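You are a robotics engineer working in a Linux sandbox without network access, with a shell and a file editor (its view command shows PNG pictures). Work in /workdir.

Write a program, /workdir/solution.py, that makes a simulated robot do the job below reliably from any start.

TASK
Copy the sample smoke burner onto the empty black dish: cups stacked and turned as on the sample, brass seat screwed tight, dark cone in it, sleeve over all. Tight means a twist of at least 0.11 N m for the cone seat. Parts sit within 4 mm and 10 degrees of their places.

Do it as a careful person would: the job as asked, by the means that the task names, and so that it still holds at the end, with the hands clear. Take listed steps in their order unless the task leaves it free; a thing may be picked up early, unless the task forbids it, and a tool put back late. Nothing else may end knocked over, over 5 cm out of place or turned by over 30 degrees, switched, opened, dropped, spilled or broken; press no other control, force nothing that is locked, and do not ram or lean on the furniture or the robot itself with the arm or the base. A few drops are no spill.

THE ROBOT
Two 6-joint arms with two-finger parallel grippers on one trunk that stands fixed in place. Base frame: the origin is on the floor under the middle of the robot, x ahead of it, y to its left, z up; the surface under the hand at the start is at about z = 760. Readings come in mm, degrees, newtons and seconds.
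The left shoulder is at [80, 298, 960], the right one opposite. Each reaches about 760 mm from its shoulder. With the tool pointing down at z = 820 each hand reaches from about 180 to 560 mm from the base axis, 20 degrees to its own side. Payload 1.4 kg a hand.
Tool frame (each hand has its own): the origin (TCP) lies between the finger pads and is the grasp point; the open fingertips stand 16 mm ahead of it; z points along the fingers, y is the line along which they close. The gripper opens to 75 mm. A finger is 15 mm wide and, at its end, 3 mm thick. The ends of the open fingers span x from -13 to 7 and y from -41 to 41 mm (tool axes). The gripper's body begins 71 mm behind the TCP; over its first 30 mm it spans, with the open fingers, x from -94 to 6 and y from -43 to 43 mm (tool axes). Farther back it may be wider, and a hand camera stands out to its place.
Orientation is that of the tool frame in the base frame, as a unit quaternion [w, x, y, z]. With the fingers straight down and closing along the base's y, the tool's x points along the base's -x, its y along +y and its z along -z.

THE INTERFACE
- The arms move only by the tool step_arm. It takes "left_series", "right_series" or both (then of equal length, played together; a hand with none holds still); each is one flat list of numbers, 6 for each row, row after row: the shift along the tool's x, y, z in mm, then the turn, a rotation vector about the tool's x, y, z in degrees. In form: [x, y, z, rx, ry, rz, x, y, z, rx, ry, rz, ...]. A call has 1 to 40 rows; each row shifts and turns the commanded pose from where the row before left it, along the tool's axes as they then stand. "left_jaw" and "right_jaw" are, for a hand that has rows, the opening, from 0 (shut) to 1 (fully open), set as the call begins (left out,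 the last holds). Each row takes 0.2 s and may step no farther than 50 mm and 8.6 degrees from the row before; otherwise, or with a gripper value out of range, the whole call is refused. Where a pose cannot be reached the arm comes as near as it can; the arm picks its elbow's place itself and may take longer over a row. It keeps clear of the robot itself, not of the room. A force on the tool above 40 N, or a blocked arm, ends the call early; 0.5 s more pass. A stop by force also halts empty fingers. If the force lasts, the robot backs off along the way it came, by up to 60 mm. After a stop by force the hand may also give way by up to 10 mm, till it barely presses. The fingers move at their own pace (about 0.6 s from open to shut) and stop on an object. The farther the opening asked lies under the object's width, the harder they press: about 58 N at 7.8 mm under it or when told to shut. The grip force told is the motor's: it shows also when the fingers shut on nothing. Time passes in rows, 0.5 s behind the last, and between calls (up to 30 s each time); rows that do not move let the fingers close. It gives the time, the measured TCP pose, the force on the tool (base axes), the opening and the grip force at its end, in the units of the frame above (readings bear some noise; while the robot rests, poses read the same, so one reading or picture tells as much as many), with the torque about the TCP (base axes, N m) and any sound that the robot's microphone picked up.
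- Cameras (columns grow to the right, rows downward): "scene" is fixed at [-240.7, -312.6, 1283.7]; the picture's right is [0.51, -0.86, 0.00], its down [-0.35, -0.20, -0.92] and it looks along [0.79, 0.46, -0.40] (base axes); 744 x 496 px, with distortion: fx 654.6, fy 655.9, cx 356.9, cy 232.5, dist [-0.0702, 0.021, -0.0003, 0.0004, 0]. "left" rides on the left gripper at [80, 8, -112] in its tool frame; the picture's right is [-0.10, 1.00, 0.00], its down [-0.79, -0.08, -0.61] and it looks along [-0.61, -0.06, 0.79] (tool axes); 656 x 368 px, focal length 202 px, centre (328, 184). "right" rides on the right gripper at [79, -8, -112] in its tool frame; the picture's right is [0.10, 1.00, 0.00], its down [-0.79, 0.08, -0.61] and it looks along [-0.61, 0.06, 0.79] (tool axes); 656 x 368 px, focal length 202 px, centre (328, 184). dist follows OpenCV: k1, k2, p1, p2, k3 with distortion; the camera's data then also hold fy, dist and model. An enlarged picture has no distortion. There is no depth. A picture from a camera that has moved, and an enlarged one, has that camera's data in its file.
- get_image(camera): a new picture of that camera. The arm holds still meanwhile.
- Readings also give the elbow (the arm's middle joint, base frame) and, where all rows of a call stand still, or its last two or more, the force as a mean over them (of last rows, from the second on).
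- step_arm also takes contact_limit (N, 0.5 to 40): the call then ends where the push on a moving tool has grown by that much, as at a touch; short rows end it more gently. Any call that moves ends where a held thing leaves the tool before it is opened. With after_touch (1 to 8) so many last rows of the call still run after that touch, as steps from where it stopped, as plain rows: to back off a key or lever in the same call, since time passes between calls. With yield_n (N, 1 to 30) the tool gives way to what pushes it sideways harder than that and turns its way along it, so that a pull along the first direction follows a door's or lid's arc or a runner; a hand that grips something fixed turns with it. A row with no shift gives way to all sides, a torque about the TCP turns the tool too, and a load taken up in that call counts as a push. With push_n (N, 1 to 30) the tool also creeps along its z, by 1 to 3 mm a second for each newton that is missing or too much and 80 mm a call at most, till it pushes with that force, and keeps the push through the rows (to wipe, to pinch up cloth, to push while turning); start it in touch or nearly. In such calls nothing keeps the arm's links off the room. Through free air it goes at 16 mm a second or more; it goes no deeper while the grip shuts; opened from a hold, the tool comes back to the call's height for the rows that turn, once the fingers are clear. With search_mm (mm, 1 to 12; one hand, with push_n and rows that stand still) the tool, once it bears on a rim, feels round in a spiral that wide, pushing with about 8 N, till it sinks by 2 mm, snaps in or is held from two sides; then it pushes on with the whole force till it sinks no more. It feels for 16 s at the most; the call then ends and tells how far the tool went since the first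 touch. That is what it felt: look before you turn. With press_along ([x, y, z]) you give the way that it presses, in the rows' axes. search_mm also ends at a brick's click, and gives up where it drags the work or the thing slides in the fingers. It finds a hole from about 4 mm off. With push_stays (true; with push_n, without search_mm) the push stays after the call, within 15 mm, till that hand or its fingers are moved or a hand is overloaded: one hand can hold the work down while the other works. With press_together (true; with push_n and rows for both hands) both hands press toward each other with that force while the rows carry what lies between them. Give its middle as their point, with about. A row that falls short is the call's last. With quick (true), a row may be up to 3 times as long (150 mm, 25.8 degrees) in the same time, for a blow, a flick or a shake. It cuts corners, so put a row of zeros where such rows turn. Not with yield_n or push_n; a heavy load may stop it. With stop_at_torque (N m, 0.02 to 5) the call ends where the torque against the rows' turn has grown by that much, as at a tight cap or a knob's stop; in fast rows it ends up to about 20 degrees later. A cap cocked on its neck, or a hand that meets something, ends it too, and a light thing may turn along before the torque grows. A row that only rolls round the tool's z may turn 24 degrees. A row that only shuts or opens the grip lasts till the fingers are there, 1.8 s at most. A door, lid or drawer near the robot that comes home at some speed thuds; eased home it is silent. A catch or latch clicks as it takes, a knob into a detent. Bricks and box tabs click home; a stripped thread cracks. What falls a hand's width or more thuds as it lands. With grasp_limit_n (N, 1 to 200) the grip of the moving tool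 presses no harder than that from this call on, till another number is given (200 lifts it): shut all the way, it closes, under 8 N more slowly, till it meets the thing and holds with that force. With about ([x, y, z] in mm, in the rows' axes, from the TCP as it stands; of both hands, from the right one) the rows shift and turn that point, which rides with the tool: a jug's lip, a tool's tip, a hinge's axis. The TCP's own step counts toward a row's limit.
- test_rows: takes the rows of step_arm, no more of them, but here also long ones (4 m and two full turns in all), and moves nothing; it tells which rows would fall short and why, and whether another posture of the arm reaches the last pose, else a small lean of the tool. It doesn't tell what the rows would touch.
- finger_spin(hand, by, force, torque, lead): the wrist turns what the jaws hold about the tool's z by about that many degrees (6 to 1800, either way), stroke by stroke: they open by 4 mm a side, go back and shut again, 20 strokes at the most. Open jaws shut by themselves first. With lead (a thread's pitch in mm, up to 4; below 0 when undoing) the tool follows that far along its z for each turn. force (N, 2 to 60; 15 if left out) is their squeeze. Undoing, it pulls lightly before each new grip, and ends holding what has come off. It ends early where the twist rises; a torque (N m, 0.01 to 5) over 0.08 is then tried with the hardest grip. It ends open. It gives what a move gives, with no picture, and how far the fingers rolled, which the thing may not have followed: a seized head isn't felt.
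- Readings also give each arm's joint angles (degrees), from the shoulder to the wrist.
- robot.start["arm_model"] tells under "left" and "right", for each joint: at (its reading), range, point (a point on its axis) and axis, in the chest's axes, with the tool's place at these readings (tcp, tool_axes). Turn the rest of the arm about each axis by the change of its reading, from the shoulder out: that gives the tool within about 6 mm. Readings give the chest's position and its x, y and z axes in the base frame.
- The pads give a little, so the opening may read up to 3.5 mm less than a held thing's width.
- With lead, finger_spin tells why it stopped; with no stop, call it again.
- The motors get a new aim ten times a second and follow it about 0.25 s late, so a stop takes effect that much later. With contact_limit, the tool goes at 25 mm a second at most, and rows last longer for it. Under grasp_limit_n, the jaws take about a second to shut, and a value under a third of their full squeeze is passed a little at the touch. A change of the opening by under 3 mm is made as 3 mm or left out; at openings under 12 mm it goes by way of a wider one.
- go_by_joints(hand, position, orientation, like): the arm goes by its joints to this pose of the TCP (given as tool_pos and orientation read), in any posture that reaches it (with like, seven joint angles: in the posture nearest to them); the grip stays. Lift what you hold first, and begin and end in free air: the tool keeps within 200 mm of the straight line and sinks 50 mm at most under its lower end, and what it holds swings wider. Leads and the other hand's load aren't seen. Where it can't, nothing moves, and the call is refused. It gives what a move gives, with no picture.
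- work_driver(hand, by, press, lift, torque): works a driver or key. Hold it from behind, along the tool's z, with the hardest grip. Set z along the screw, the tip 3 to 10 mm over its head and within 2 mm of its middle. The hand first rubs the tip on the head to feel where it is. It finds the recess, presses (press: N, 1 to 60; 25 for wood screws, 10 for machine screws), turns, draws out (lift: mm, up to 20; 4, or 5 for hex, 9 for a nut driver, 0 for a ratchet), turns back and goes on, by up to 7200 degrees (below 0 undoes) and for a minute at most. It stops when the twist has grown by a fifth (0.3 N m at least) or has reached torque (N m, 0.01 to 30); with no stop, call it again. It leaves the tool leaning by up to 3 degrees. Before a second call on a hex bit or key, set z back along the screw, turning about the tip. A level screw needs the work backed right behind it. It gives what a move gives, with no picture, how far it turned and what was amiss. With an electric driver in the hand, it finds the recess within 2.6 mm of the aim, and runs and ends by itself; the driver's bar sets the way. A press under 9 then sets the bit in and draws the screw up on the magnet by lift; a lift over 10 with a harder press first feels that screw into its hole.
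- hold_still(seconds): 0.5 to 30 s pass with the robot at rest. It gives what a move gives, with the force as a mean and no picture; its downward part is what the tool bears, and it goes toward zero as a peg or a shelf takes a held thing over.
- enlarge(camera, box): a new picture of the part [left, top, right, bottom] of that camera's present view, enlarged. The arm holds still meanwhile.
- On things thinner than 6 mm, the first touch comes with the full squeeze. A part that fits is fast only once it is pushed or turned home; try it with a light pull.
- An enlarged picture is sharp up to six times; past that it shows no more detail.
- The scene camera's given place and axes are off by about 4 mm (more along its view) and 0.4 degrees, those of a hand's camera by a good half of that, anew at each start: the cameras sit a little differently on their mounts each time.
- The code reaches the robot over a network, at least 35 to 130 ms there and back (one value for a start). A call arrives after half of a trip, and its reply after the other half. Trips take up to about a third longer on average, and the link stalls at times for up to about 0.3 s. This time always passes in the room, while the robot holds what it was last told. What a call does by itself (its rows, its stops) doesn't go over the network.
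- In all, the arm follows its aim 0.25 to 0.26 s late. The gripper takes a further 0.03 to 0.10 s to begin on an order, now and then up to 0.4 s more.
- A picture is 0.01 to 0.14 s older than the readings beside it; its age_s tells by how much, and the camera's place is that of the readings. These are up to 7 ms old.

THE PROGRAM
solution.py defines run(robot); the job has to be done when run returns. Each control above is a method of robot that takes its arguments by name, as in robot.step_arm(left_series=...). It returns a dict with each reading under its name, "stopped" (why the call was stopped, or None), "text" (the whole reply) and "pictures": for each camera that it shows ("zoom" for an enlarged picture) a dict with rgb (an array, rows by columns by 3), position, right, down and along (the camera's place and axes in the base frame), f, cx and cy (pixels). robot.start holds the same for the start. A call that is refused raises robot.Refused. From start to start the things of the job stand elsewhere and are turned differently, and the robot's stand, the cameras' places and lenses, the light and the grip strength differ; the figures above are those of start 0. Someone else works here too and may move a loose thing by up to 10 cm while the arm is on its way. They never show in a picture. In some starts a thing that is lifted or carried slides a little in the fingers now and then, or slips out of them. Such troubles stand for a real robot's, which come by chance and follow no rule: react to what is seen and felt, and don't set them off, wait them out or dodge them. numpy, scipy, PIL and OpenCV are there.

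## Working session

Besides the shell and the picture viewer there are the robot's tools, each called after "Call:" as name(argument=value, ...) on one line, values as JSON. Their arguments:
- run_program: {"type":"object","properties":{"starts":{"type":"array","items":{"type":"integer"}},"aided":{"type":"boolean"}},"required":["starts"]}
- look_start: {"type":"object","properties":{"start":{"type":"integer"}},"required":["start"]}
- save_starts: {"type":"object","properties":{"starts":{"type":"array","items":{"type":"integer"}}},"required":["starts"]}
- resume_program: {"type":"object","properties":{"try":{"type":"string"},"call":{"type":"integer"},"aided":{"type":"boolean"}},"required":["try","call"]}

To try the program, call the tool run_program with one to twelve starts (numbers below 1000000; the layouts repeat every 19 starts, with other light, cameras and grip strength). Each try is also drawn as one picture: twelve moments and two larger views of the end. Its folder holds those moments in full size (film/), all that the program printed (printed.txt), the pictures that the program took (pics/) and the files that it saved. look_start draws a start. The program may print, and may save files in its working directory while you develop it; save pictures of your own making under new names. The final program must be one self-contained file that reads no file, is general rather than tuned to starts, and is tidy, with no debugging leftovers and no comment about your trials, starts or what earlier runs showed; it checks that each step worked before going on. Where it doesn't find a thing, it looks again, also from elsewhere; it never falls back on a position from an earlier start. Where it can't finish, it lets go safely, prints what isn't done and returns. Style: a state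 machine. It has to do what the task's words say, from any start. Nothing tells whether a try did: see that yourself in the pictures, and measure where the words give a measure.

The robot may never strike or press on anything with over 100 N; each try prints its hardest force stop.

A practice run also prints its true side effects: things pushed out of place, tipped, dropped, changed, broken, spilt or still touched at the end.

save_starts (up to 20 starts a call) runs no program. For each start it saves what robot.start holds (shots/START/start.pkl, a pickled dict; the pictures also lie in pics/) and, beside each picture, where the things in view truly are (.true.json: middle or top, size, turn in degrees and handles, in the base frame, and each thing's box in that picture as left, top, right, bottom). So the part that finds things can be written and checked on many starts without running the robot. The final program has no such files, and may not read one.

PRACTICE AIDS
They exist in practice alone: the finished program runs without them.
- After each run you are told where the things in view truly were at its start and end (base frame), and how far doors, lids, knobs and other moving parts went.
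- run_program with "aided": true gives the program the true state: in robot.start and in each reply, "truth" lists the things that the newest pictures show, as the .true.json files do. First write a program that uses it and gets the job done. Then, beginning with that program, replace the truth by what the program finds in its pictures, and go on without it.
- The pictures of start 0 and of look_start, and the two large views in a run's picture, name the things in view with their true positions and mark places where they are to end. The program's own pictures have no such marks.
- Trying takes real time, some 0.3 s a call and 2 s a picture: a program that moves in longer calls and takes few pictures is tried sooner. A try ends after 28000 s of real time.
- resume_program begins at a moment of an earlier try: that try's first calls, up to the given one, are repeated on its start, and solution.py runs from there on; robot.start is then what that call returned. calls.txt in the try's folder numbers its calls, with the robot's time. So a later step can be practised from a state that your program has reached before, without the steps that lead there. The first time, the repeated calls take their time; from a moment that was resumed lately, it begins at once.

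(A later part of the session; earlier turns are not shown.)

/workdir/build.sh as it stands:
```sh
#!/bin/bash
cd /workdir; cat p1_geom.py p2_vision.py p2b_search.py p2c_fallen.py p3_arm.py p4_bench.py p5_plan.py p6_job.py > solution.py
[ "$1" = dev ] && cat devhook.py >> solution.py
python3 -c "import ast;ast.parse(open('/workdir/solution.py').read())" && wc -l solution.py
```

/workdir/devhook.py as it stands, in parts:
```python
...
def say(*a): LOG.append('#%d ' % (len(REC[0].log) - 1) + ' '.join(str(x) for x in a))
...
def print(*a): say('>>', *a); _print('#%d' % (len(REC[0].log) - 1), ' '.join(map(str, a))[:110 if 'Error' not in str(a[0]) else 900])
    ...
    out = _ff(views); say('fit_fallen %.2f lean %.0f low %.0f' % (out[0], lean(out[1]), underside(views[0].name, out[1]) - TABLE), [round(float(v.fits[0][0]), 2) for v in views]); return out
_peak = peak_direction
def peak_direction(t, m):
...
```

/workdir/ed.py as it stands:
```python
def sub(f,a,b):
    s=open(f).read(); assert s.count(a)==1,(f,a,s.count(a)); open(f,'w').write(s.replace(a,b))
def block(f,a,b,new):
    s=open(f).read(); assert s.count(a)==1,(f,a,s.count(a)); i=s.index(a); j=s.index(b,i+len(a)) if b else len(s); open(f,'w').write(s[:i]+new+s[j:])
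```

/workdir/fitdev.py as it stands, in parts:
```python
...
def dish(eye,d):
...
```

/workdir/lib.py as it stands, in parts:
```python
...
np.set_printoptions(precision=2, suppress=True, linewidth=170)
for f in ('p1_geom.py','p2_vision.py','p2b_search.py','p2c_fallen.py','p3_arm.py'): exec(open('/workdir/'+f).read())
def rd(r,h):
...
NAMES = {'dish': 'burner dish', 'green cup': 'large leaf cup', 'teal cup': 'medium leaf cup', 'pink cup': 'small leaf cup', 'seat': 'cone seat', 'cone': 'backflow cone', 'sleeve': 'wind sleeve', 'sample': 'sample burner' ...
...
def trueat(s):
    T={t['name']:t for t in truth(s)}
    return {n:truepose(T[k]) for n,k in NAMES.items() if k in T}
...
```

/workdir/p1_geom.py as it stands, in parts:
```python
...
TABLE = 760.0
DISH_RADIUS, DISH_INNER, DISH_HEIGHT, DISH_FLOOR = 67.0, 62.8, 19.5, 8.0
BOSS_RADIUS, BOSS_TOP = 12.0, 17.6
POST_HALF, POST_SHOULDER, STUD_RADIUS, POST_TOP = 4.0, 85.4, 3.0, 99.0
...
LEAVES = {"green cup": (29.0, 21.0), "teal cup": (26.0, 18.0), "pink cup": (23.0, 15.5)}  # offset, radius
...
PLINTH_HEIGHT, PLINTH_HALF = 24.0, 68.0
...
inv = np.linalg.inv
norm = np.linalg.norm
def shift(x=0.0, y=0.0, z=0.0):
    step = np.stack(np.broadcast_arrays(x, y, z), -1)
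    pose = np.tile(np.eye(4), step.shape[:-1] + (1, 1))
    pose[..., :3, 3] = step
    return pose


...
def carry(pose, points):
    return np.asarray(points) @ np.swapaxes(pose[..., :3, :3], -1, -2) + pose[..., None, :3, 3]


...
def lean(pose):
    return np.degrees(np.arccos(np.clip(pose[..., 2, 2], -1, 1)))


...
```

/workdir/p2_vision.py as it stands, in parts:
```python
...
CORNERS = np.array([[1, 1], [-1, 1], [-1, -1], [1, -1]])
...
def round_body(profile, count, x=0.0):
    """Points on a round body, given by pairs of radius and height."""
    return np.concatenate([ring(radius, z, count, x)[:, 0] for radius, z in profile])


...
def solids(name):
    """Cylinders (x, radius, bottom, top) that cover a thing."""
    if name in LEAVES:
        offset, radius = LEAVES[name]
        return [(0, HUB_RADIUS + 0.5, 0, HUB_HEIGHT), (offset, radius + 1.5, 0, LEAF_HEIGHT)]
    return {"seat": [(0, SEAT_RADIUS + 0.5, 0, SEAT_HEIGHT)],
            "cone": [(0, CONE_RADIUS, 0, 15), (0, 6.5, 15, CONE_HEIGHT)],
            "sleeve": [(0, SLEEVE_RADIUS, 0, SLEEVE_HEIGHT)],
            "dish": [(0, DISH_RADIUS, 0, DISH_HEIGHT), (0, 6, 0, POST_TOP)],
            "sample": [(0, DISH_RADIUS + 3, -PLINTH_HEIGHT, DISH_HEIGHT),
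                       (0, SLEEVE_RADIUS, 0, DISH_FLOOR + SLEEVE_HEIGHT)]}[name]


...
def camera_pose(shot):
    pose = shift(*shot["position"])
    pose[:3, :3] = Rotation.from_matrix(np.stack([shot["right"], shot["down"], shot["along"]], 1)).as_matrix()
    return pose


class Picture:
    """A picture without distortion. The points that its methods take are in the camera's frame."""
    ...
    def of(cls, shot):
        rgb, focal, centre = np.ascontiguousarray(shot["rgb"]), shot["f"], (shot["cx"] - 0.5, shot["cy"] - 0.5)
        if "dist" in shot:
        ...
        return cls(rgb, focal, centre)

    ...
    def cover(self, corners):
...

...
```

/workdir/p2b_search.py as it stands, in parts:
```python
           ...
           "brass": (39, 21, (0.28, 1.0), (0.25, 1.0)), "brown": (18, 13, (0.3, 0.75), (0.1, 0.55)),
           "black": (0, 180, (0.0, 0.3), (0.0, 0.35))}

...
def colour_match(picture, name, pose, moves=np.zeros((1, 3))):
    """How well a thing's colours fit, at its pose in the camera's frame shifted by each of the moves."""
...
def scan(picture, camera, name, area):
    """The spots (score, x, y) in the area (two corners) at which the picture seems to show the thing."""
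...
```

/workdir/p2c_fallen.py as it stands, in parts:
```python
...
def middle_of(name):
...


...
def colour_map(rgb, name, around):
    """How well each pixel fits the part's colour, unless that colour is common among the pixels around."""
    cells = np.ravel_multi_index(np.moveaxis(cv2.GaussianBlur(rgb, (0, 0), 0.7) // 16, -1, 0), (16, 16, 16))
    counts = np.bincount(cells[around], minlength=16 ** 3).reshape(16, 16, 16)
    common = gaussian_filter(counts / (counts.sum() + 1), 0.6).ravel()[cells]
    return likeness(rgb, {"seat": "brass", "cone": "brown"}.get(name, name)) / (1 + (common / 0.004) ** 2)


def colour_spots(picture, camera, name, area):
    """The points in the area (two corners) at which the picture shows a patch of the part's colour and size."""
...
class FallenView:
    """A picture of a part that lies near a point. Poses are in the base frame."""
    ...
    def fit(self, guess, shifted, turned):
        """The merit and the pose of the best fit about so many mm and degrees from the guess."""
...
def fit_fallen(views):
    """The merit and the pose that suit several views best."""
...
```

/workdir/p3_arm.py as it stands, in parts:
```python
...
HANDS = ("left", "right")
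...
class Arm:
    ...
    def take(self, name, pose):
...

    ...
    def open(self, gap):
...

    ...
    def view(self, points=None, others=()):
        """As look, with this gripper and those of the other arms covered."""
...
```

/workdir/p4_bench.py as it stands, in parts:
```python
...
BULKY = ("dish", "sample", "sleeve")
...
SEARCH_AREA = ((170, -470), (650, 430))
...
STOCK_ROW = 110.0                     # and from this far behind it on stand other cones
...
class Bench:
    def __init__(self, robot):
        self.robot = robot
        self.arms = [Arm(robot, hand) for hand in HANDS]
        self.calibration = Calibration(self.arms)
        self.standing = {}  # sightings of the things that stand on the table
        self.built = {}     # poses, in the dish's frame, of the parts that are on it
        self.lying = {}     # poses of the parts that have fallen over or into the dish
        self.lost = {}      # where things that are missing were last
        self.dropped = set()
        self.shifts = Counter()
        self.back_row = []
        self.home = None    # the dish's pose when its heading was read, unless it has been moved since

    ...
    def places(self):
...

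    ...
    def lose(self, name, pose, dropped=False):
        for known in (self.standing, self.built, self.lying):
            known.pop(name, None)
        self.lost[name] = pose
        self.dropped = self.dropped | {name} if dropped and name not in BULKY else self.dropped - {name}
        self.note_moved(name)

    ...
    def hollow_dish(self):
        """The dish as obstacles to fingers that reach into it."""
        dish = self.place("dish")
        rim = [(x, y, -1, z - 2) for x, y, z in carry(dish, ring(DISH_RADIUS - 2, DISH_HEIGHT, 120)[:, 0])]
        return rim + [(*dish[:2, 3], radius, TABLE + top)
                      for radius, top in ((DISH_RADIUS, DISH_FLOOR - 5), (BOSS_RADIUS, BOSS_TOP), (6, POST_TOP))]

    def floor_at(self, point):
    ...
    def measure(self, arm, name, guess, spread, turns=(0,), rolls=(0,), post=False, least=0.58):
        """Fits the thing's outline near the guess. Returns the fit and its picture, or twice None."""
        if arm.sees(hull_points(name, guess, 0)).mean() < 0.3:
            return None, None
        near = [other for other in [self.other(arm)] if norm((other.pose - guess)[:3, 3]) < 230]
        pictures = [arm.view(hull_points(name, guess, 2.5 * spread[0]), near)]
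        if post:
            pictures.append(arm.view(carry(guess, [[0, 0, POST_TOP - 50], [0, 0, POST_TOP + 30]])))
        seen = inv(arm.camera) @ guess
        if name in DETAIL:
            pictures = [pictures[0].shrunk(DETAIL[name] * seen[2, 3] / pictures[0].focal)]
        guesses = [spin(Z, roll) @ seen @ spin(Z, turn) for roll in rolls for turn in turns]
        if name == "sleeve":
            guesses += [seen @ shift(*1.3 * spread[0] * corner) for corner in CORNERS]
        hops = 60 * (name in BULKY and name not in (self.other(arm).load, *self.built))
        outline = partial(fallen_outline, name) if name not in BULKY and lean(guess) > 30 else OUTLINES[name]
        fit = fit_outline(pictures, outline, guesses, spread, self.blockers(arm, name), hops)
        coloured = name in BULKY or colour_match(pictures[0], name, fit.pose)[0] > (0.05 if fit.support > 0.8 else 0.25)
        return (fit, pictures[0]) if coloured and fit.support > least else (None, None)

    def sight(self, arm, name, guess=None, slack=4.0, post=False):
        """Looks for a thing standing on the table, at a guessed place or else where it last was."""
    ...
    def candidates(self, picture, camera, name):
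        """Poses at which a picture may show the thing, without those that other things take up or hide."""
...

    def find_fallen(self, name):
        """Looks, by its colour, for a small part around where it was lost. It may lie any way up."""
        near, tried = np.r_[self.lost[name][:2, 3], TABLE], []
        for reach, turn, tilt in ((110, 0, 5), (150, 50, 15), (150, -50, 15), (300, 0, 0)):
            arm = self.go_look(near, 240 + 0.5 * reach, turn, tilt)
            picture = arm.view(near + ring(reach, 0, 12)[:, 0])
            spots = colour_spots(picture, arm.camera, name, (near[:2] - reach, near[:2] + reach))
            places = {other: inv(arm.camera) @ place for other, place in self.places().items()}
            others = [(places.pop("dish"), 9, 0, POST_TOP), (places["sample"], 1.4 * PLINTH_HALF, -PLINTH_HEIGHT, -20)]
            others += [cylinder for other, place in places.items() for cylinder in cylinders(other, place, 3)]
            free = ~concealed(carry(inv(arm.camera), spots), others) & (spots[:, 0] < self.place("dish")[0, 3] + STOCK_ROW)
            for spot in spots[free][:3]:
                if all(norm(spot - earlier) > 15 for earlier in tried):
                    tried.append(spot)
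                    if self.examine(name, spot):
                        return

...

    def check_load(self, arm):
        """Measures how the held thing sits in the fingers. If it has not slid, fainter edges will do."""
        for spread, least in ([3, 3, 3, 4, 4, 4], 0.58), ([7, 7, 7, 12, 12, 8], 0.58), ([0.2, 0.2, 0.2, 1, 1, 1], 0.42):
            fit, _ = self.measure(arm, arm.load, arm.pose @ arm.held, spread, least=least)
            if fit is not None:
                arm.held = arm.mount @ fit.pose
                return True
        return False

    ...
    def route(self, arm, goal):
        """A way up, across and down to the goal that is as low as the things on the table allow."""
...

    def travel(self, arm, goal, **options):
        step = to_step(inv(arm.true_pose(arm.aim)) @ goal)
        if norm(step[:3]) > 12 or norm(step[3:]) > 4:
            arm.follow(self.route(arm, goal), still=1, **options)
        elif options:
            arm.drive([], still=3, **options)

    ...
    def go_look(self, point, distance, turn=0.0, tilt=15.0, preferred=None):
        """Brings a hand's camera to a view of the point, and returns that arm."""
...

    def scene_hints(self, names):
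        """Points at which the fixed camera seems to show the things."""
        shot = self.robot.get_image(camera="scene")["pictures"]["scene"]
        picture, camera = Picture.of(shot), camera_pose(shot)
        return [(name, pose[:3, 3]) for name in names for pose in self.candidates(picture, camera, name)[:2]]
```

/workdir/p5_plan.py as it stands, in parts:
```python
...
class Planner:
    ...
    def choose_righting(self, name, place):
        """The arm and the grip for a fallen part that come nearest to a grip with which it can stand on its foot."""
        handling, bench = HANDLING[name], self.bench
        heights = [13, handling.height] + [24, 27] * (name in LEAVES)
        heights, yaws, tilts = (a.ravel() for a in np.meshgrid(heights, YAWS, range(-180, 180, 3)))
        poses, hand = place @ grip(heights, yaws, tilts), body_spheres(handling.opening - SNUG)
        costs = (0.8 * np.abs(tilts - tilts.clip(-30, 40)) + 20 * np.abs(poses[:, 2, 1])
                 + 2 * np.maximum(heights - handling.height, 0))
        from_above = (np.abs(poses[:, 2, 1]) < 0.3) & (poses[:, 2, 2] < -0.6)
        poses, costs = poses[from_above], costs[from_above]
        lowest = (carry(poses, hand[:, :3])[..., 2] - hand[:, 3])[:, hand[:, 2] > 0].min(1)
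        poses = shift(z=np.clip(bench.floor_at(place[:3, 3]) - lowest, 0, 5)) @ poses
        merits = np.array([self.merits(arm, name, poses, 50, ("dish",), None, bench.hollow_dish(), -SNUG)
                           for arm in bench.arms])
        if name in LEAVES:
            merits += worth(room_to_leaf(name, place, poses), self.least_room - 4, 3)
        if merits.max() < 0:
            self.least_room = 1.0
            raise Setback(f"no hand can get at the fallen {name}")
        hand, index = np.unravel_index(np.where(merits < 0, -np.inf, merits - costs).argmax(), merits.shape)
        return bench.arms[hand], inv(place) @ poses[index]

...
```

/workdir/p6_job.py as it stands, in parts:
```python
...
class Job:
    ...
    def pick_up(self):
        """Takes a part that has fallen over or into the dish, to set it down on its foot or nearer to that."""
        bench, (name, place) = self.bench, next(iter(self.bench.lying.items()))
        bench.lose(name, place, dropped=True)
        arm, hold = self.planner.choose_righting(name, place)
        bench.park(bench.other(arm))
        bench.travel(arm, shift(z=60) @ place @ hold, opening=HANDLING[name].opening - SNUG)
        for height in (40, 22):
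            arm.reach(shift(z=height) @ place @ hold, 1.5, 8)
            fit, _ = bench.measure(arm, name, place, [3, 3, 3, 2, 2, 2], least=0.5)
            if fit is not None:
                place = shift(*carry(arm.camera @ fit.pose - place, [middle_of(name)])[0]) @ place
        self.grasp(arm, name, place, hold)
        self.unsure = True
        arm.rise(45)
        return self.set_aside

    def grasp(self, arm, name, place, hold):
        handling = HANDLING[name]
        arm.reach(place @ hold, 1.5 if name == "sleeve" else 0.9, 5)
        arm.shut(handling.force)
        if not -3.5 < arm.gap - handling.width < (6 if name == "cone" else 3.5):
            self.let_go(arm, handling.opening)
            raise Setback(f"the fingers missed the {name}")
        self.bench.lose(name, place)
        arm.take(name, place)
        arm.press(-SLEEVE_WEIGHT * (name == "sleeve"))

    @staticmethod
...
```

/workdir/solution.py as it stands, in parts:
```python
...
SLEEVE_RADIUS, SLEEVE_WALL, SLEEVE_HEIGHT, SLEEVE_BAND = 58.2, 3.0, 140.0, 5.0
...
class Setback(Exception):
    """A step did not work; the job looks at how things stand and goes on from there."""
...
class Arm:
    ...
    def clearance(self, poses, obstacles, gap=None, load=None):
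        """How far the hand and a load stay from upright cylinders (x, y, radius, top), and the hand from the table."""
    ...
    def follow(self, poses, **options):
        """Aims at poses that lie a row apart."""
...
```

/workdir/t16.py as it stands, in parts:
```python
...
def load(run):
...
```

```bash
cd /workdir && python3 - <<'EOF'
from ed import *
sub('p2_vision.py','''"dish": [(0, DISH_RADIUS, 0, DISH_HEIGHT), (0, 6, 0, POST_TOP)],''','''"dish": [(0, DISH_RADIUS, 0, DISH_HEIGHT), (0, BOSS_RADIUS, 0, BOSS_TOP), (0, 6, 0, POST_TOP)],''')
sub('p2b_search.py','''           "black": (0, 180, (0.0, 0.3), (0.0, 0.35))}''','''           "lit brown": (19, 8, (0.35, 0.8), (0.1, 0.75)), "black": (0, 180, (0.0, 0.3), (0.0, 0.35))}''')
sub('p2c_fallen.py','''"cone": "brown"}''','''"cone": "lit brown"}''')
f='p4_bench.py'
sub(f,'''        self.dropped = set()
''','''        self.dropped = {}   # where parts fell, until they are in a hand again
''')
sub(f,'''        self.dropped = self.dropped | {name} if dropped and name not in BULKY else self.dropped - {name}
''','''        if dropped:
            self.dropped[name] = pose
''')
sub(f,'''        return rim + [(*dish[:2, 3], radius, TABLE + top)
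                      for radius, top in ((DISH_RADIUS, DISH_FLOOR - 5), (BOSS_RADIUS, BOSS_TOP), (6, POST_TOP))]
''','''        middle = [(0, DISH_RADIUS, 0, DISH_FLOOR - 5), *solids("dish")[1:]]
        return rim + [(*dish[:2, 3], radius, TABLE + top) for _, radius, _, top in middle]
''')
block(f,'''    def find_fallen(self, name):''','''    def check_load(''','''    def bare_view(self, arm, point, reach):
        """A picture around the point, in which all known things but the dish's bowl are covered."""
        picture = arm.view(point + round_body([(reach, -10), (reach, 25)], 12))
        for name, place in self.places().items():
            hulls = [round_body([(radius + 1, z0), (radius + 1, z1)], 16, x) for x, radius, z0, z1 in solids(name)]
            plinth = [(*PLINTH_HALF * corner, z) for corner in CORNERS for z in (-PLINTH_HEIGHT, 0)]
            for hull in {"dish": hulls[1:], "sample": [*hulls, plinth]}.get(name, hulls):
                corners = carry(inv(arm.camera) @ place, hull)
                if corners[:, 2].min() > 20:
                    picture.cover(corners)
        return picture

    def find_fallen(self, name):
        """Looks, by its colour, for a small part around where it fell or was lost. It may lie any way up."""
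        near, tried = np.r_[self.dropped.get(name, self.lost[name])[:2, 3], TABLE], []
        for reach, turn, tilt in ((110, 0, 5), (150, 50, 15), (150, -50, 15), (300, 0, 0)):
            arm = self.go_look(near, 240 + 0.5 * reach, turn, tilt)
            picture = self.bare_view(arm, near, reach)
            spots = colour_spots(picture, arm.camera, name, (near[:2] - reach, near[:2] + reach))
            for spot in spots[spots[:, 0] < self.place("dish")[0, 3] + STOCK_ROW][:3]:
                if all(norm(spot - earlier) > 15 for earlier in tried):
                    tried.append(spot)
                    if self.examine(name, spot):
                        return

    def examine(self, name, point):
        """Tells whether the part lies near the point, and notes how."""
        views, arm = [], None
        for turn, tilt in ((0, 5), (35, 20), (-35, 10), (70, 10), (-70, 10)):
            arm = self.go_look(point, 220, turn, tilt, arm)
            views.append(FallenView(self.bare_view(arm, point, 55), arm.camera, name, point, self.floor_at(point)))
            views.sort(key=lambda view: -view.fits[0][0])
            merit, pose = views[0].fits[0]
            if merit < (0.2, 0.4, 0.45, 0.45, 0.45)[len(views) - 1]:
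                return False
            point = carry(pose, [middle_of(name)])[0]
            merit, pose = fit_fallen(views[:3]) if len(views) >= 3 else (0, None)
            if merit > (0.55 if len(views) < 5 else 0.45):
                self.lost[name] = pose
                if lean(pose) > 10 or self.floor_at(point) > TABLE or not self.sight(arm, name, pose):
                    self.lying[name] = pose
                return True
        return False

''')
sub('p5_plan.py','''        heights = [13, handling.height] + [24, 27] * (name in LEAVES)
''','''        heights = [13, handling.height, 24, 27] if name in LEAVES else [11.5]
''')
f='p6_job.py'
sub(f,'''        self.grasp(arm, name, place, hold)
        self.unsure = True
''','''        self.grasp(arm, name, place, inv(place) @ shift(z=-2) @ place @ hold)
        self.unsure = True
''')
sub(f,'''        self.bench.lose(name, place)
        arm.take(name, place)
''','''        self.bench.lose(name, place)
        self.bench.dropped.pop(name, None)
        arm.take(name, place)
''')
sub(f,"(6 if name == \"cone\" else 3.5)","(7 if name == \"cone\" else 3.5)")
sub('p4_bench.py','''        coloured = name in BULKY or colour_match(pictures[0], name, fit.pose)[0] > (0.05 if fit.support > 0.8 else 0.25)
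''','''        coloured = (name in BULKY or lean(guess) > 30
                    or colour_match(pictures[0], name, fit.pose)[0] > (0.05 if fit.support > 0.8 else 0.25))
''')
EOF
OMP_NUM_THREADS=1 python3 t27.py | grep cone | awk '{for(i=1;i<=NF;i++) if($i=="m") printf "%s %s %s %s %s| ", $1,$2,$(i+1),$(i+3),$(NF-1)}'; echo; grep -n "sleeve\|!!\|setback\|drop" runs/021_start25/trace.txt | cut -c1-140 | head -30
```

```text
20:142 cone 0.82 0/0 2| 25:109 cone 0.93 0/0 0| 26:85 cone 0.90 2/0 0| 19:154 cone 0.80 99/101 -2| 21:153 cone 0.73 97/101 -2| 22:171 cone 0.89 100/101 1| 24:85 cone 0.92 100/101 0| 
9:#14 cand sleeve []
31:#30 cand sleeve []
48:#40 cand sleeve [(398, -252)]
49:#41 l sleeve OK sup 0.88 n124 col 0.46 d [-0.4 -2.6 -2.4  0.0] at [ 397.6 -254.6  757.6] h 0 lean 0.2 
53:#48 r sleeve OK sup 0.72 n191 col 0.46 d [-1.3  1.1 -2.7 -0.0] at [ 399.5 -253.0  757.3] h 0 lean 1.1 
62:#56 r sleeve OK sup 0.75 n152 col 0.72 d [-1.1  1.6 -0.4  0.1] at [ 402.5 -250.5  759.6] h 1 lean 0.5 
69:#63 r sleeve OK sup 0.68 n206 col 0.78 d [-1.1  1.6 -1.1 -0.0] at [ 400.2 -250.3  758.9] h 1 lean 0.2 
78:#71 r sleeve OK sup 0.71 n173 col 0.85 d [ 2.0 -0.4 -2.9 -0.0] at [ 401.7 -250.1  757.1] h 1 lean 0.4 
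88:#82 drop seat lean 63 [311.3   0.8 852.6]
93:#100 drop cone lean 0 [264.3  -3.4 857.4]
94:#101 !! ['heard: thud'] None
100:#122 drop teal cup lean 62 [305.3 107.7 856.1]
105:#138 !! [] stopped in row 6 (right hand): the force on the tool passed its limit at 42 N (the readings are from after the stop); the com
106:#138 setback pink cup the right arm stopped early (stopped in row 6 (right hand): the force on the tool passed its limit at 42 N (the re
109:#142 !! [] stopped in row 4 (right hand): the force on the tool passed its limit at 43 N (the readings are from after the stop); the com
110:#142 setback green cup the right arm stopped early (stopped in row 4 (right hand): the force on the tool passed its limit at 43 N (the r
```

```bash
cd /workdir && cat > t33.py <<'EOF'
from lib import *
import sys
for run in sorted(glob.glob('runs/0*_*')):
    try: L=pickle.load(open(run+'/log.pkl','rb'))
    except Exception: continue
    last={}; pos={}
    for k,(n,a,r) in enumerate(L):
        prev=dict(pos)
        for h in HANDS:
            if h+'_tool_pos' in r: pos[h]=np.array(r[h+'_tool_pos'])
        if 'clock' in r: clock=r['clock']
        for t in r.get('truth',[]):
            if t['name'] in NAMES.values() and 'centre' in t:
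                c=np.array(t['centre'],float)
                if t['name'] in last:
                    k0,c0,p0=last[t['name']]
                    near=min(norm(p-c0) for p in [*pos.values(),*p0.values()])
                    if norm(c-c0)>25 and abs(c[2]-c0[2])<2 and near>45:
                        print(run[5:],t['name'],'calls',k0,k,n,'t %.0f'%clock,'from',c0[:2],'by',(c-c0)[:2],'hands before',[int(norm(p-c0)) for p in p0.values()],'after',[int(norm(p-c0)) for p in pos.values()])
                last[t['name']]=(k,c,dict(pos))
EOF
python3 t33.py; grep -h ">>" runs/01[3-9]_*/trace.txt | grep -i "moved\|not where" | cut -c1-70 | sed 's/#[0-9]* //' | sort | uniq -c
```

```text
021_start22 small leaf cup calls 82 83 step_arm t 104 from [414.  82.] by [-45.  46.] hands before [172, 534] after [87, 534]
021_start24 burner dish calls 64 65 step_arm t 59 from [ 540. -118.] by [40. 38.] hands before [602, 359] after [602, 151]
021_start25 wind sleeve calls 75 76 step_arm t 66 from [ 400. -252.] by [-68. -19.] hands before [668, 204] after [668, 278]
022_start1 burner dish calls 102 103 step_arm t 146 from [528.  47.] by [-27. -45.] hands before [170, 539] after [194, 539]
022_start3 burner dish calls 67 68 step_arm t 61 from [493. -22.] by [-13. -67.] hands before [500, 386] after [500, 119]
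      5 >> fetch: the cone is not where it was
      1 >> fetch: the pink cup is not where it was
     22 >> fetch: the seat is not where it was
      6 >> fetch: the sleeve is not where it was
      1 >> fetch: the teal cup is not where it was
      1 >> lower_sleeve: the dish has been moved
      2 >> read_dish: the dish is not where it was
      8 >> read_sample: the sample is not where it was
      4 >> stack_cup: the dish is not where it was
```

```bash
cd /workdir && ls shots | wc -l && cat > t34.py <<'EOF'
from lib import *
import os,time
out={'sleeve':[],'dish':[]}; t0=time.time()
for s in sorted(map(int,os.listdir('shots'))):
    st=pickle.load(open('shots/%d/start.pkl'%s,'rb')); A=trueat(s); sh=st['pictures']['scene']; p=Picture.of(sh); cam=camera_pose(sh)
    for n in out:
        if n not in A: continue
        c=A[n][:2,3]; S=np.array(scan(p,cam,n,(c-120,c+120))+[(0,*c),(0,0,0)]); d=norm(S[:,1:]-c,axis=1)
        i=np.argmax(S[:,0]*(d<22)); out[n].append('%d:%.2f/%.0f|%.2f'%(s,S[i,0],d[i],S[d>=22,0].max()))
for n,v in out.items(): print(n,' '.join(v))
print(time.time()-t0)
EOF
python3 t34.py
```

```text
19
sleeve 0:0.32/4|0.00 1:0.30/14|0.18 2:0.36/8|0.00 3:0.31/10|0.10 4:0.31/4|0.06 5:0.33/4|0.00 6:0.58/2|0.00 7:0.57/8|0.00 8:0.47/12|0.13 9:0.60/3|0.00 10:0.30/2|0.00 11:0.37/4|0.00 12:0.00/0|0.00 13:0.30/11|0.09 14:0.36/9|0.00 15:0.36/2|0.00 16:0.51/3|0.07 17:0.44/8|0.12 18:0.35/10|0.00
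dish 0:0.65/7|0.17 1:0.42/17|0.30 2:0.38/3|0.22 3:0.43/17|0.33 4:0.30/12|0.29 5:0.44/4|0.23 6:0.53/2|0.23 7:0.43/10|0.27 8:0.44/8|0.27 9:0.47/0|0.28 10:0.35/6|0.24 11:0.40/4|0.31 12:0.63/4|0.23 13:0.37/107|0.37 14:0.53/10|0.18 15:0.62/3|0.18 16:0.40/4|0.28 17:0.52/8|0.19 18:0.68/12|0.39
1.950671911239624
```

```bash
cd /workdir && python3 - <<'EOF'
from ed import *
f='p4_bench.py'
sub(f,'''            arm.follow(self.route(arm, goal), still=1, **options)
''','''            way = self.route(arm, goal)
            self.mind_sleeve(arm, way)
            arm.follow(way, still=1, **options)
            self.mind_sleeve(arm, shift(z=[0, -50]) @ goal)
''')
sub(f,'''    def travel(self, arm, goal, **options):''','''    def mind_sleeve(self, arm, way):
        """The sleeve is tall and may be moved; near it, the fixed camera tells whether it still stands in its place."""
        if "sleeve" not in self.standing:
            return
        place = self.place("sleeve")[:2, 3]
        if arm.clearance(way, [(*place, SLEEVE_RADIUS + 100, TABLE + SLEEVE_HEIGHT)], load=arm.cargo).min() < 10:
            score, *spot = max(scan(*self.scene(), "sleeve", (place - 120, place + 120)), default=(0, *place))
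            if score > 0.22 and all(norm(spot - known) > 28 for known in (place, *self.alarms)):
                self.alarms.append(np.array(spot))
                self.lose("sleeve", shift(*spot, TABLE))
                raise Setback("the sleeve has been moved")

    def travel(self, arm, goal, **options):''')
sub(f,'''        self.shifts = Counter()
''','''        self.shifts = Counter()
        self.alarms = []    # where the fixed camera has shown the sleeve away from its place
''')
block(f,'''    def scene_hints(self, names):''',None,'''    def scene(self):
        """A picture from the fixed camera, and that camera's pose."""
        shot = self.robot.get_image(camera="scene")["pictures"]["scene"]
        return Picture.of(shot), camera_pose(shot)

    def scene_hints(self, names):
        """Points at which the fixed camera seems to show the things."""
        scene = self.scene()
        return [(name, pose[:3, 3]) for name in names for pose in self.candidates(*scene, name)[:2]]
''')
sub('devhook.py',"_peak = peak_direction","""_scan = scan
def scan(p, c, name, area):
    out = _scan(p, c, name, area)
    if area is not SEARCH_AREA: say('scene', [(round(float(s), 2), int(norm([x, y] - np.mean(area, 0)))) for s, x, y in out[:2]])
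    return out
_peak = peak_direction""")
EOF
./build.sh dev && cat e9.py >> solution.py
```

```text
2437 solution.py
```

Call:
run_program(starts=[2,25,6,8,10,11], aided=true)

```text
start 2: the program ran to its end; ended at 386 s after 256 calls; force stops 0; side effects: none; picture: runs/023_start2/film.png
truly, at the start (base frame, mm): burner dish middle [438.0, -63.0, 809.0], turned -84.0 degrees; large leaf cup middle [352.0, -227.0, 772.0], turned -99.0 degrees; medium leaf cup middle [334.0, 76.0, 772.0], turned 136.0 degrees; small leaf cup middle [355.0, -383.0, 772.0], turned -109.0 degrees; backflow cone middle [400.0, 78.0, 776.0], turned 88.0 degrees; wind sleeve middle [465.0, -307.0, 830.0], turned 95.0 degrees; cone seat middle [475.0, -191.0, 769.0], turned -161.0 degrees; sample burner middle [496.0, 131.0, 846.0], turned -94.0 degrees; incense cone middle [579.0, -306.0, 783.0], turned -150.0 degrees; broken cone middle [599.0, -91.0, 781.0], turned 140.0 degrees; reject bowl middle [605.0, -100.0, 794.0], turned 90.0 degrees
truly, at the end (base frame, mm): burner dish middle [401.0, -28.0, 809.0], turned -86.0 degrees; large leaf cup middle [352.0, -227.0, 772.0], turned -99.0 degrees; medium leaf cup middle [334.0, 76.0, 772.0], turned 136.0 degrees; small leaf cup middle [359.0, -350.0, 772.0], turned -139.0 degrees; backflow cone middle [309.0, -171.0, 776.0], turned 100.0 degrees; wind sleeve middle [465.0, -307.0, 830.0], turned 95.0 degrees; cone seat middle [481.0, -201.0, 769.0], turned 71.0 degrees; incense cone middle [584.0, -248.0, 783.0], turned -30.0 degrees; incense cone middle [582.0, -268.0, 783.0], turned -70.0 degrees; reject bowl middle [605.0, -100.0, 794.0], turned 90.0 degrees; tub lid middle [610.0, -280.0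, 817.0], turned 85.0 degrees; incense cone middle [580.0, -287.0, 783.0], turned -110.0 degrees; incense cone middle [603.0, -250.0, 783.0], turned 170.0 degrees; broken cone middle [599.0, -91.0, 781.0], turned 140.0 degrees; broken cone middle [609.0, -110.0, 779.0], turned 90.0 degrees; incense cone middle [601.0, -269.0, 783.0], turned 130.0 degrees
truly, parts that move: ink pad lid turns from 0 (shut) to 170 (open) degrees: -0 at the start, -0 to -0 on the way, -0 at the end
#113 pick_up the right arm stopped early (stopped in row 6 (right hand): the held thing left the tool; the commande
#140 pick_up the fingers missed the cone
#196 RESULT cone True
#227 RESULT pink cup True
#256 RESULT seat True

start 25: the program ran to its end; ended at 65 s after 79 calls; force stops 0; side effects: none; picture: runs/023_start25/film.png
truly, at the start (base frame, mm): burner dish middle [428.0, -79.0, 809.0], turned -88.0 degrees; large leaf cup middle [303.0, -76.0, 772.0], turned -114.0 degrees; medium leaf cup middle [294.0, 95.0, 772.0], turned -137.0 degrees; small leaf cup middle [280.0, -169.0, 772.0], turned 78.0 degrees; backflow cone middle [264.0, -2.0, 776.0], turned 80.0 degrees; wind sleeve middle [400.0, -252.0, 830.0], turned -28.0 degrees; cone seat middle [314.0, 2.0, 769.0], turned -116.0 degrees; sample burner middle [418.0, 107.0, 846.0], turned -94.0 degrees; reject bowl middle [605.0, -100.0, 794.0], turned 90.0 degrees; broken cone middle [599.0, -91.0, 781.0], turned 140.0 degrees; broken cone middle [609.0, -110.0, 779.0], turned 90.0 degrees; incense cone middle [584.0, -248.0, 783.0], turned -30.0 degrees; ink pad lid middle [666.0, 135.0, 778.0], turned to -0.0 degrees (shut 0.0, open 170.0); incense cone middle [582.0, -268.0, 783.0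], turned -70.0 degrees; ink pad middle [666.0, 135.0, 768.0], turned 90.0 degrees; tub lid middle [610.0, -280.0, 817.0], turned 85.0 degrees
truly, at the end (base frame, mm): burner dish middle [428.0, -79.0, 809.0], turned -88.0 degrees; large leaf cup middle [303.0, -76.0, 772.0], turned -114.0 degrees; medium leaf cup middle [294.0, 95.0, 772.0], turned -137.0 degrees; small leaf cup middle [280.0, -169.0, 772.0], turned 78.0 degrees; backflow cone middle [264.0, -2.0, 776.0], turned 80.0 degrees; wind sleeve middle [416.0, -340.0, 830.0], turned -28.0 degrees; cone seat middle [314.0, 2.0, 769.0], turned -116.0 degrees; incense cone middle [584.0, -248.0, 783.0], turned -30.0 degrees; incense cone middle [582.0, -268.0, 783.0], turned -70.0 degrees; incense cone middle [580.0, -287.0, 783.0], turned -110.0 degrees; sample burner middle [418.0, 107.0, 846.0], turned -94.0 degrees; incense cone middle [578.0, -306.0, 783.0], turned -150.0 degrees; incense cone middle [603.0, -250.0, 783.0], turned 170.0 degrees; incense cone middle [601.0, -269.0, 783.0], turned 130.0 degrees; broken cone middle [599.0, -91.0, 781.0], turned 140.0 degrees; reject bowl middle [605.0, -100.0, 794.0], turned 90.0 degrees
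truly, parts that move: ink pad lid turns from 0 (shut) to 170 (open) degrees: -0 at the start, -0 to -0 on the way, -0 at the end
#79 setback pink cup the sleeve has been moved

start 6: the program ran to its end; ended at 312 s after 255 calls; force stops 0; side effects: none; picture: runs/023_start6/film.png
truly, at the start (base frame, mm): burner dish middle [428.0, -79.0, 809.0], turned -88.0 degrees; large leaf cup middle [303.0, -76.0, 772.0], turned -114.0 degrees; medium leaf cup middle [294.0, 95.0, 772.0], turned -137.0 degrees; small leaf cup middle [280.0, -169.0, 772.0], turned 78.0 degrees; backflow cone middle [264.0, -2.0, 776.0], turned 80.0 degrees; wind sleeve middle [401.0, -252.0, 830.0], turned -28.0 degrees; cone seat middle [314.0, 2.0, 769.0], turned -116.0 degrees; sample burner middle [418.0, 108.0, 846.0], turned -93.0 degrees; reject bowl middle [605.0, -100.0, 794.0], turned 90.0 degrees; broken cone middle [599.0, -91.0, 781.0], turned 140.0 degrees; broken cone middle [609.0, -110.0, 779.0], turned 90.0 degrees; incense cone middle [584.0, -248.0, 783.0], turned -30.0 degrees; ink pad lid middle [666.0, 135.0, 778.0], turned to -0.0 degrees (shut 0.0, open 170.0); incense cone middle [582.0, -268.0, 783.0], turned -70.0 degrees; ink pad middle [666.0, 135.0, 768.0], turned 90.0 degrees; tub lid middle [610.0, -280.0, 817.0], turned 85.0 degrees
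truly, at the end (base frame, mm): burner dish middle [428.0, -79.0, 809.0], turned -88.0 degrees; large leaf cup middle [303.0, -76.0, 772.0], turned -114.0 degrees; medium leaf cup middle [294.0, 95.0, 772.0], turned -137.0 degrees; small leaf cup middle [292.0, -202.0, 774.0], turned 87.0 degrees; backflow cone middle [264.0, -2.0, 776.0], turned 80.0 degrees; wind sleeve middle [401.0, -252.0, 830.0], turned -28.0 degrees; cone seat middle [298.0, -289.0, 769.0], turned 20.0 degrees; incense cone middle [580.0, -287.0, 783.0], turned -110.0 degrees; incense cone middle [582.0, -268.0, 783.0], turned -70.0 degrees; incense cone middle [579.0, -306.0, 783.0], turned -150.0 degrees; incense cone middle [584.0, -248.0, 783.0], turned -30.0 degrees; tub lid middle [610.0, -280.0, 817.0], turned 85.0 degrees; incense cone middle [600.0, -289.0, 783.0], turned 90.0 degrees; incense cone middle [601.0, -269.0, 783.0], turned 130.0 degrees; incense cone middle [598.0, -308.0, 783.0], turned 50.0 degrees; incense cone middle [603.0, -250.0, 783.0], turned 170.0 degrees
truly, parts that move: ink pad lid turns from 0 (shut) to 170 (open) degrees: -0 at the start, -0 to -0 on the way, -0 at the end
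#150 RESULT seat True
#179 pick_up no hand can get at the fallen pink cup
#197 pick_up no hand can get at the fallen pink cup
#215 pick_up no hand can get at the fallen pink cup
#233 pick_up no hand can get at the fallen pink cup
#255 RESULT pink cup None

start 8: the program ran to its end; ended at 278 s after 194 calls; force stops 0; side effects: none; picture: runs/023_start8/film.png
truly, at the start (base frame, mm): burner dish middle [442.0, -2.0, 809.0], turned -88.0 degrees; large leaf cup middle [303.0, -61.0, 772.0], turned 44.0 degrees; medium leaf cup middle [331.0, 117.0, 772.0], turned -12.0 degrees; small leaf cup middle [306.0, 42.0, 772.0], turned -79.0 degrees; backflow cone middle [363.0, 170.0, 776.0], turned -10.0 degrees; wind sleeve middle [450.0, -157.0, 830.0], turned 87.0 degrees; cone seat middle [323.0, -157.0, 769.0], turned -1.0 degrees; sample burner middle [472.0, 164.0, 846.0], turned -86.0 degrees; incense cone middle [584.0, -198.0, 783.0], turned -30.0 degrees; incense cone middle [582.0, -218.0, 783.0], turned -70.0 degrees; reject bowl middle [605.0, -50.0, 794.0], turned 90.0 degrees; broken cone middle [599.0, -41.0, 781.0], turned 140.0 degrees; incense cone middle [580.0, -237.0, 783.0], turned -110.0 degrees; tub lid middle [610.0, -230.0, 817.0], turned 85.0 degrees; broken cone middle [609.0, -60.0, 779.0], turned 90.0 degrees; incense cone middle [578.0, -256.0, 783.0], turned -150.0 degrees
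truly, at the end (base frame, mm): burner dish middle [442.0, -2.0, 809.0], turned -88.0 degrees; large leaf cup middle [270.0, -71.0, 772.0], turned -61.0 degrees; medium leaf cup middle [331.0, 117.0, 772.0], turned -12.0 degrees; small leaf cup middle [306.0, 42.0, 772.0], turned -79.0 degrees; backflow cone middle [310.0, -212.0, 776.0], turned 156.0 degrees; wind sleeve middle [450.0, -157.0, 830.0], turned 87.0 degrees; cone seat middle [315.0, -169.0, 769.0], turned 64.0 degrees; incense cone middle [584.0, -198.0, 783.0], turned -30.0 degrees; incense cone middle [582.0, -218.0, 783.0], turned -70.0 degrees; incense cone middle [580.0, -237.0, 783.0], turned -110.0 degrees; incense cone middle [578.0, -256.0, 783.0], turned -150.0 degrees; incense cone middle [603.0, -200.0, 783.0], turned 170.0 degrees; incense cone middle [601.0, -219.0, 783.0], turned 130.0 degrees; incense cone middle [599.0, -239.0, 783.0], turned 90.0 degrees; tub lid middle [610.0, -230.0, 817.0], turned 85.0 degrees; incense cone middle [598.0, -258.0, 783.0], turned 50.0 degrees
truly, parts that move: ink pad lid turns from 0 (shut) to 170 (open) degrees: -0 at the start, -0 to -0 on the way, -0 at the end
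#96 RESULT green cup True
#161 RESULT cone True
#194 RESULT seat True

start 10: the program ran to its end; ended at 296 s after 230 calls; force stops 0; side effects: none; picture: runs/023_start10/film.png
truly, at the start (base frame, mm): burner dish middle [400.0, -2.0, 809.0], turned -90.0 degrees; large leaf cup middle [275.0, -142.0, 772.0], turned 131.0 degrees; medium leaf cup middle [251.0, 167.0, 772.0], turned 69.0 degrees; small leaf cup middle [210.0, -47.0, 772.0], turned 153.0 degrees; backflow cone middle [436.0, -136.0, 776.0], turned 75.0 degrees; wind sleeve middle [413.0, -240.0, 830.0], turned 10.0 degrees; cone seat middle [350.0, -120.0, 769.0], turned 141.0 degrees; sample burner middle [433.0, 174.0, 846.0], turned -92.0 degrees; broken cone middle [549.0, -41.0, 781.0], turned 140.0 degrees; reject bowl middle [555.0, -50.0, 794.0], turned 90.0 degrees; incense cone middle [582.0, -482.0, 782.0], turned 30.0 degrees; incense cone middle [585.0, -503.0, 778.0], turned -112.0 degrees; broken cone middle [559.0, -60.0, 779.0], turned 90.0 degrees; incense cone middle [589.0, -523.0, 776.0], turned 80.0 degrees; incense cone middle [589.0, -544.0, 778.0], turned -111.0 degrees; incense cone middle [600.0, -484.0, 782.0], turned -28.0 degrees
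truly, at the end (base frame, mm): burner dish middle [400.0, -2.0, 809.0], turned -90.0 degrees; large leaf cup middle [284.0, -203.0, 772.0], turned 140.0 degrees; medium leaf cup middle [251.0, 167.0, 772.0], turned 69.0 degrees; small leaf cup middle [210.0, -47.0, 772.0], turned 153.0 degrees; backflow cone middle [270.0, -213.0, 788.0], turned -118.0 degrees; wind sleeve middle [413.0, -240.0, 830.0], turned 10.0 degrees; cone seat middle [356.0, -129.0, 769.0], turned -99.0 degrees; incense cone middle [534.0, -198.0, 783.0], turned -30.0 degrees; incense cone middle [532.0, -218.0, 783.0], turned -70.0 degrees; incense cone middle [530.0, -237.0, 783.0], turned -110.0 degrees; incense cone middle [529.0, -256.0, 783.0], turned -150.0 degrees; incense cone middle [553.0, -200.0, 783.0], turned 170.0 degrees; incense cone middle [551.0, -219.0, 783.0], turned 130.0 degrees; incense cone middle [550.0, -239.0, 783.0], turned 90.0 degrees; tub lid middle [560.0, -230.0, 817.0], turned 85.0 degrees; incense cone middle [548.0, -258.0, 783.0], turned 50.0 degrees
truly, parts that move: ink pad lid turns from 0 (shut) to 170 (open) degrees: -0 at the start, -0 to -0 on the way, -0 at the end
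#103 RESULT seat True
#155 pick_up the right arm stopped early (stopped in row 6 (right hand): the held thing left the tool; the commande
#225 RESULT cone True
#230 setback green cup the green cup is not where it was

start 11: the program ran to its end; ended at 322 s after 236 calls; force stops 0; side effects: none; picture: runs/023_start11/film.png
truly, at the start (base frame, mm): burner dish middle [394.0, 34.0, 809.0], turned -92.0 degrees; large leaf cup middle [240.0, -68.0, 772.0], turned -7.0 degrees; medium leaf cup middle [262.0, 246.0, 772.0], turned -94.0 degrees; small leaf cup middle [254.0, 117.0, 772.0], turned -167.0 degrees; backflow cone middle [321.0, 166.0, 776.0], turned -33.0 degrees; wind sleeve middle [390.0, -123.0, 830.0], turned -12.0 degrees; cone seat middle [283.0, -149.0, 769.0], turned -47.0 degrees; sample burner middle [456.0, 209.0, 846.0], turned -79.0 degrees; incense cone middle [582.0, -433.0, 782.0], turned 30.0 degrees; ink pad lid middle [616.0, 235.0, 778.0], turned to -0.0 degrees (shut 0.0, open 170.0); incense cone middle [584.0, -453.0, 778.0], turned -112.0 degrees; ink pad middle [616.0, 235.0, 768.0], turned 90.0 degrees; incense cone middle [589.0, -473.0, 776.0], turned 80.0 degrees; incense cone middle [589.0, -494.0, 778.0], turned -111.0 degrees; incense cone middle [600.0, -434.0, 782.0], turned -28.0 degrees; incense cone middle [604.0, -452.0, 781.0], turned 45.0 degrees
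truly, at the end (base frame, mm): burner dish middle [394.0, 34.0, 809.0], turned -92.0 degrees; large leaf cup middle [240.0, -68.0, 772.0], turned -7.0 degrees; medium leaf cup middle [262.0, 246.0, 772.0], turned -94.0 degrees; small leaf cup middle [253.0, 118.0, 772.0], turned -164.0 degrees; backflow cone middle [264.0, -177.0, 776.0], turned -168.0 degrees; wind sleeve middle [390.0, -123.0, 830.0], turned -12.0 degrees; cone seat middle [299.0, -36.0, 769.0], turned -79.0 degrees; incense cone middle [528.0, -206.0, 783.0], turned -150.0 degrees; incense cone middle [530.0, -187.0, 783.0], turned -110.0 degrees; incense cone middle [532.0, -168.0, 783.0], turned -70.0 degrees; incense cone middle [534.0, -148.0, 783.0], turned -30.0 degrees; incense cone middle [548.0, -208.0, 783.0], turned 50.0 degrees; incense cone middle [549.0, -189.0, 783.0], turned 90.0 degrees; incense cone middle [551.0, -169.0, 783.0], turned 130.0 degrees; tub lid middle [560.0, -180.0, 817.0], turned 85.0 degrees; sample burner middle [456.0, 209.0, 846.0], turned -79.0 degrees
truly, parts that move: ink pad lid turns from 0 (shut) to 170 (open) degrees: -0 at the start, -0 to -0 on the way, -0 at the end
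#141 RESULT seat True
#164 RESULT pink cup True
#236 RESULT cone True
```

```bash
cd /workdir && for s in 2 10 8 11 6; do echo "-- $s"; sed -n '/drop /,$p' runs/023_start$s/trace.txt | grep "righting\|shut\|spot\|lower\|fit_fallen\|drop\|>>" | cut -c1-62 | tr '\n' '|'; echo; done; grep -h scene runs/023_*/trace.txt | sed 's/#[0-9]* scene //' | awk '{print substr($0,1,12)}' | sort | uniq -c | sort -k2 | awk '{printf "%s x%s; ", $2$3,$1}'
```

```text
-- 2
#85 drop cone lean 104 [398.4  78.5 854.5]|#95 fit_fallen 0.86 lean 102 low -1 [0.91, 0.87, 0.86]|#95 righting right rel 54 tool 49|#112 r shut 15.4|#113 >> pick_up the right arm stopped early (stopped in row 6 |#125 fit_fallen 0.86 lean 102 low -1 [0.9, 0.84, 0.8]|#125 righting right rel 57 tool 46|#138 r shut 0.0|#140 >> pick_up the fingers missed the cone|#151 fit_fallen 0.79 lean 103 low -1 [0.85, 0.85, 0.73]|#151 righting right rel 60 tool 43|#166 r shut 15.8|#167 spot [ 308.3 -170.8  763.1] h -80 lean 25|#178 lower 2.3 [ 308.6 -170.8  762.4] down 4.6|#195 fit_fallen 0.87 lean 1 low -1 [0.9, 0.87, 0.8]|#196 >> RESULT cone True|#206 r shut 21.1|#208 drop pink cup lean 82 [ 358.3 -371.6  855.7]|#226 fit_fallen 0.60 lean 0 low 1 [0.59, 0.59, 0.55]|#227 >> RESULT pink cup True|#236 r shut 28.3|#238 drop seat lean 82 [ 469.6 -194.4  852.1]|#255 fit_fallen 0.69 lean 1 low 1 [0.77, 0.51, 0.48]|#256 >> RESULT seat True|
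-- 10
#84 drop seat lean 76 [ 350.1 -122.0  855.1]|#102 fit_fallen 0.79 lean 1 low 1 [0.82, 0.7, 0.53]|#103 >> RESULT seat True|#116 l shut 12.0|#118 drop cone lean 76 [ 437.0 -136.4  858.5]|#137 fit_fallen 0.71 lean 101 low 3 [0.92, 0.85, 0.09]|#137 righting right rel 57 tool 46|#154 r shut 12.4|#155 >> pick_up the right arm stopped early (stopped in row 6 |#174 fit_fallen 0.62 lean 99 low 2 [0.8, 0.77, 0.18]|#174 righting right rel 60 tool 40|#194 r shut 13.6|#195 spot [ 269.9 -216.0  763.1] h 99 lean 25|#206 lower 19.9 [ 270.6 -215.8  780.1] down 5.6|#224 fit_fallen 0.62 lean 2 low 7 [0.7, 0.64, 0.63]|#225 >> RESULT cone True|#230 >> setback green cup the green cup is not where it was|
-- 8
#77 drop green cup lean 65 [286.0 -76.1 853.5]|#95 fit_fallen 0.71 lean 0 low 1 [0.73, 0.71, 0.68]|#96 >> RESULT green cup True|#103 l shut 11.1|#105 drop cone lean 91 [358.5 171.6 857.3]|#115 fit_fallen 0.88 lean 103 low 0 [0.9, 0.88, 0.82]|#115 righting right rel 57 tool 46|#131 r shut 16.6|#132 spot [ 312.0 -213.4  762.5] h 140 lean 20|#142 lower 2.3 [ 311.7 -213.6  761.8] down 5.6|#160 fit_fallen 0.83 lean 1 low 0 [0.83, 0.82, 0.8]|#161 >> RESULT cone True|#173 r shut 28.1|#175 drop seat lean 67 [ 321.9 -158.8  853.3]|#193 fit_fallen 0.69 lean 0 low 1 [0.73, 0.66, 0.64]|#194 >> RESULT seat True|
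-- 11
#79 drop seat lean 51 [ 282.8 -151.2  855.2]|#97 fit_fallen 0.83 lean 54 low -0 [0.8, 0.7, 0.46]|#97 righting right rel 15 tool 39|#109 r shut 28.1|#110 spot [299.4 -35.5 760.0] h -100 lean 0|#122 lower 4.1 [299.6 -35.3 761.1] down 4.9|#140 fit_fallen 0.76 lean 1 low 0 [0.82, 0.64, 0.41]|#141 >> RESULT seat True|#152 l shut 21.3|#153 drop pink cup lean 1 [267.1 120.2 855.1]|#163 fit_fallen 0.73 lean 1 low 0 [0.75, 0.74, 0.71]|#164 >> RESULT pink cup True|#170 l shut 11.7|#172 drop cone lean 75 [317.8 169.7 857.2]|#183 fit_fallen 0.87 lean 103 low 1 [0.92, 0.85, 0.83]|#183 righting right rel 57 tool 46|#200 r shut 15.1|#201 spot [ 264.6 -175.6  762.5] h 140 lean 20|#217 lower 9.4 [ 265.7 -175.2  769.0] down 4.6|#235 fit_fallen 0.86 lean 1 low 3 [0.9, 0.82, 0.82]|#236 >> RESULT cone True|
-- 6
#86 drop seat lean 45 [392.5 -58.5 860.0]|#104 fit_fallen 0.82 lean 54 low 9 [0.79, 0.44, 0.4]|#104 righting right rel 33 tool 23|#115 r shut 28.2|#116 spot [ 296.8 -289.1  760.0] h 80 lean 0|#131 lower 3.9 [ 297.5 -288.1  760.9] down 5.5|#149 fit_fallen 0.74 lean 1 low 0 [0.74, 0.69, 0.41]|#150 >> RESULT seat True|#159 r shut 21.4|#161 drop pink cup lean 65 [ 276.1 -184.7  856.3]|#179 fit_fallen 0.66 lean 90 low 1 [0.58, 0.5, 0.42]|#179 >> pick_up no hand can get at the fallen pink cup|#197 fit_fallen 0.67 lean 89 low 1 [0.59, 0.5, 0.45]|#197 >> pick_up no hand can get at the fallen pink cup|#215 fit_fallen 0.68 lean 89 low 1 [0.59, 0.51, 0.44]|#215 >> pick_up no hand can get at the fallen pink cup|#233 fit_fallen 0.68 lean 89 low 1 [0.57, 0.48, 0.41]|#233 >> pick_up no hand can get at the fallen pink cup|#251 fit_fallen 0.45 lean 90 low 2 [0.52, 0.43, 0.43]|#255 fit_fallen 0.64 lean 90 low 1 [0.7, 0.52, 0.43]|#255 >> RESULT pink cup None|
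[(0.25,4)] x1; [(0.25,5)] x2; [(0.26,4)] x11; [(0.26,5)] x2; [(0.27,4)] x9; [(0.27,5)] x1; [(0.28,4)] x7; [(0.28,5)] x4; [(0.29,4)] x2; [(0.29,5)] x5; [(0.34,10)] x9; [(0.34,8)] x1; [(0.35,10)] x18; [(0.35,8)] x1; [(0.36,10)] x1; [(0.36,2)] x1; [(0.36,4)] x1; [(0.38,4)] x1; [(0.39,4), x1; [(0.39,4)] x3; [(0.4,4), x6; [(0.4,4)] x13; [(0.41,4), x2; [(0.41,4)] x7; [(0.45,12), x1; [(0.46,12), x1; [(0.49,12), x7; [(0.5,12), x17; [(0.51,12), x6; [(0.57,2)] x9; [(0.58,2), x1; [(0.58,2)] x7; [(0.59,0)] x2; [(0.59,2)] x7; [(0.6,0)] x14; [(0.6,2)] x1; [(0.61,0)] x26; [(0.63,12), x1; [(0.63,82), x1; 
```

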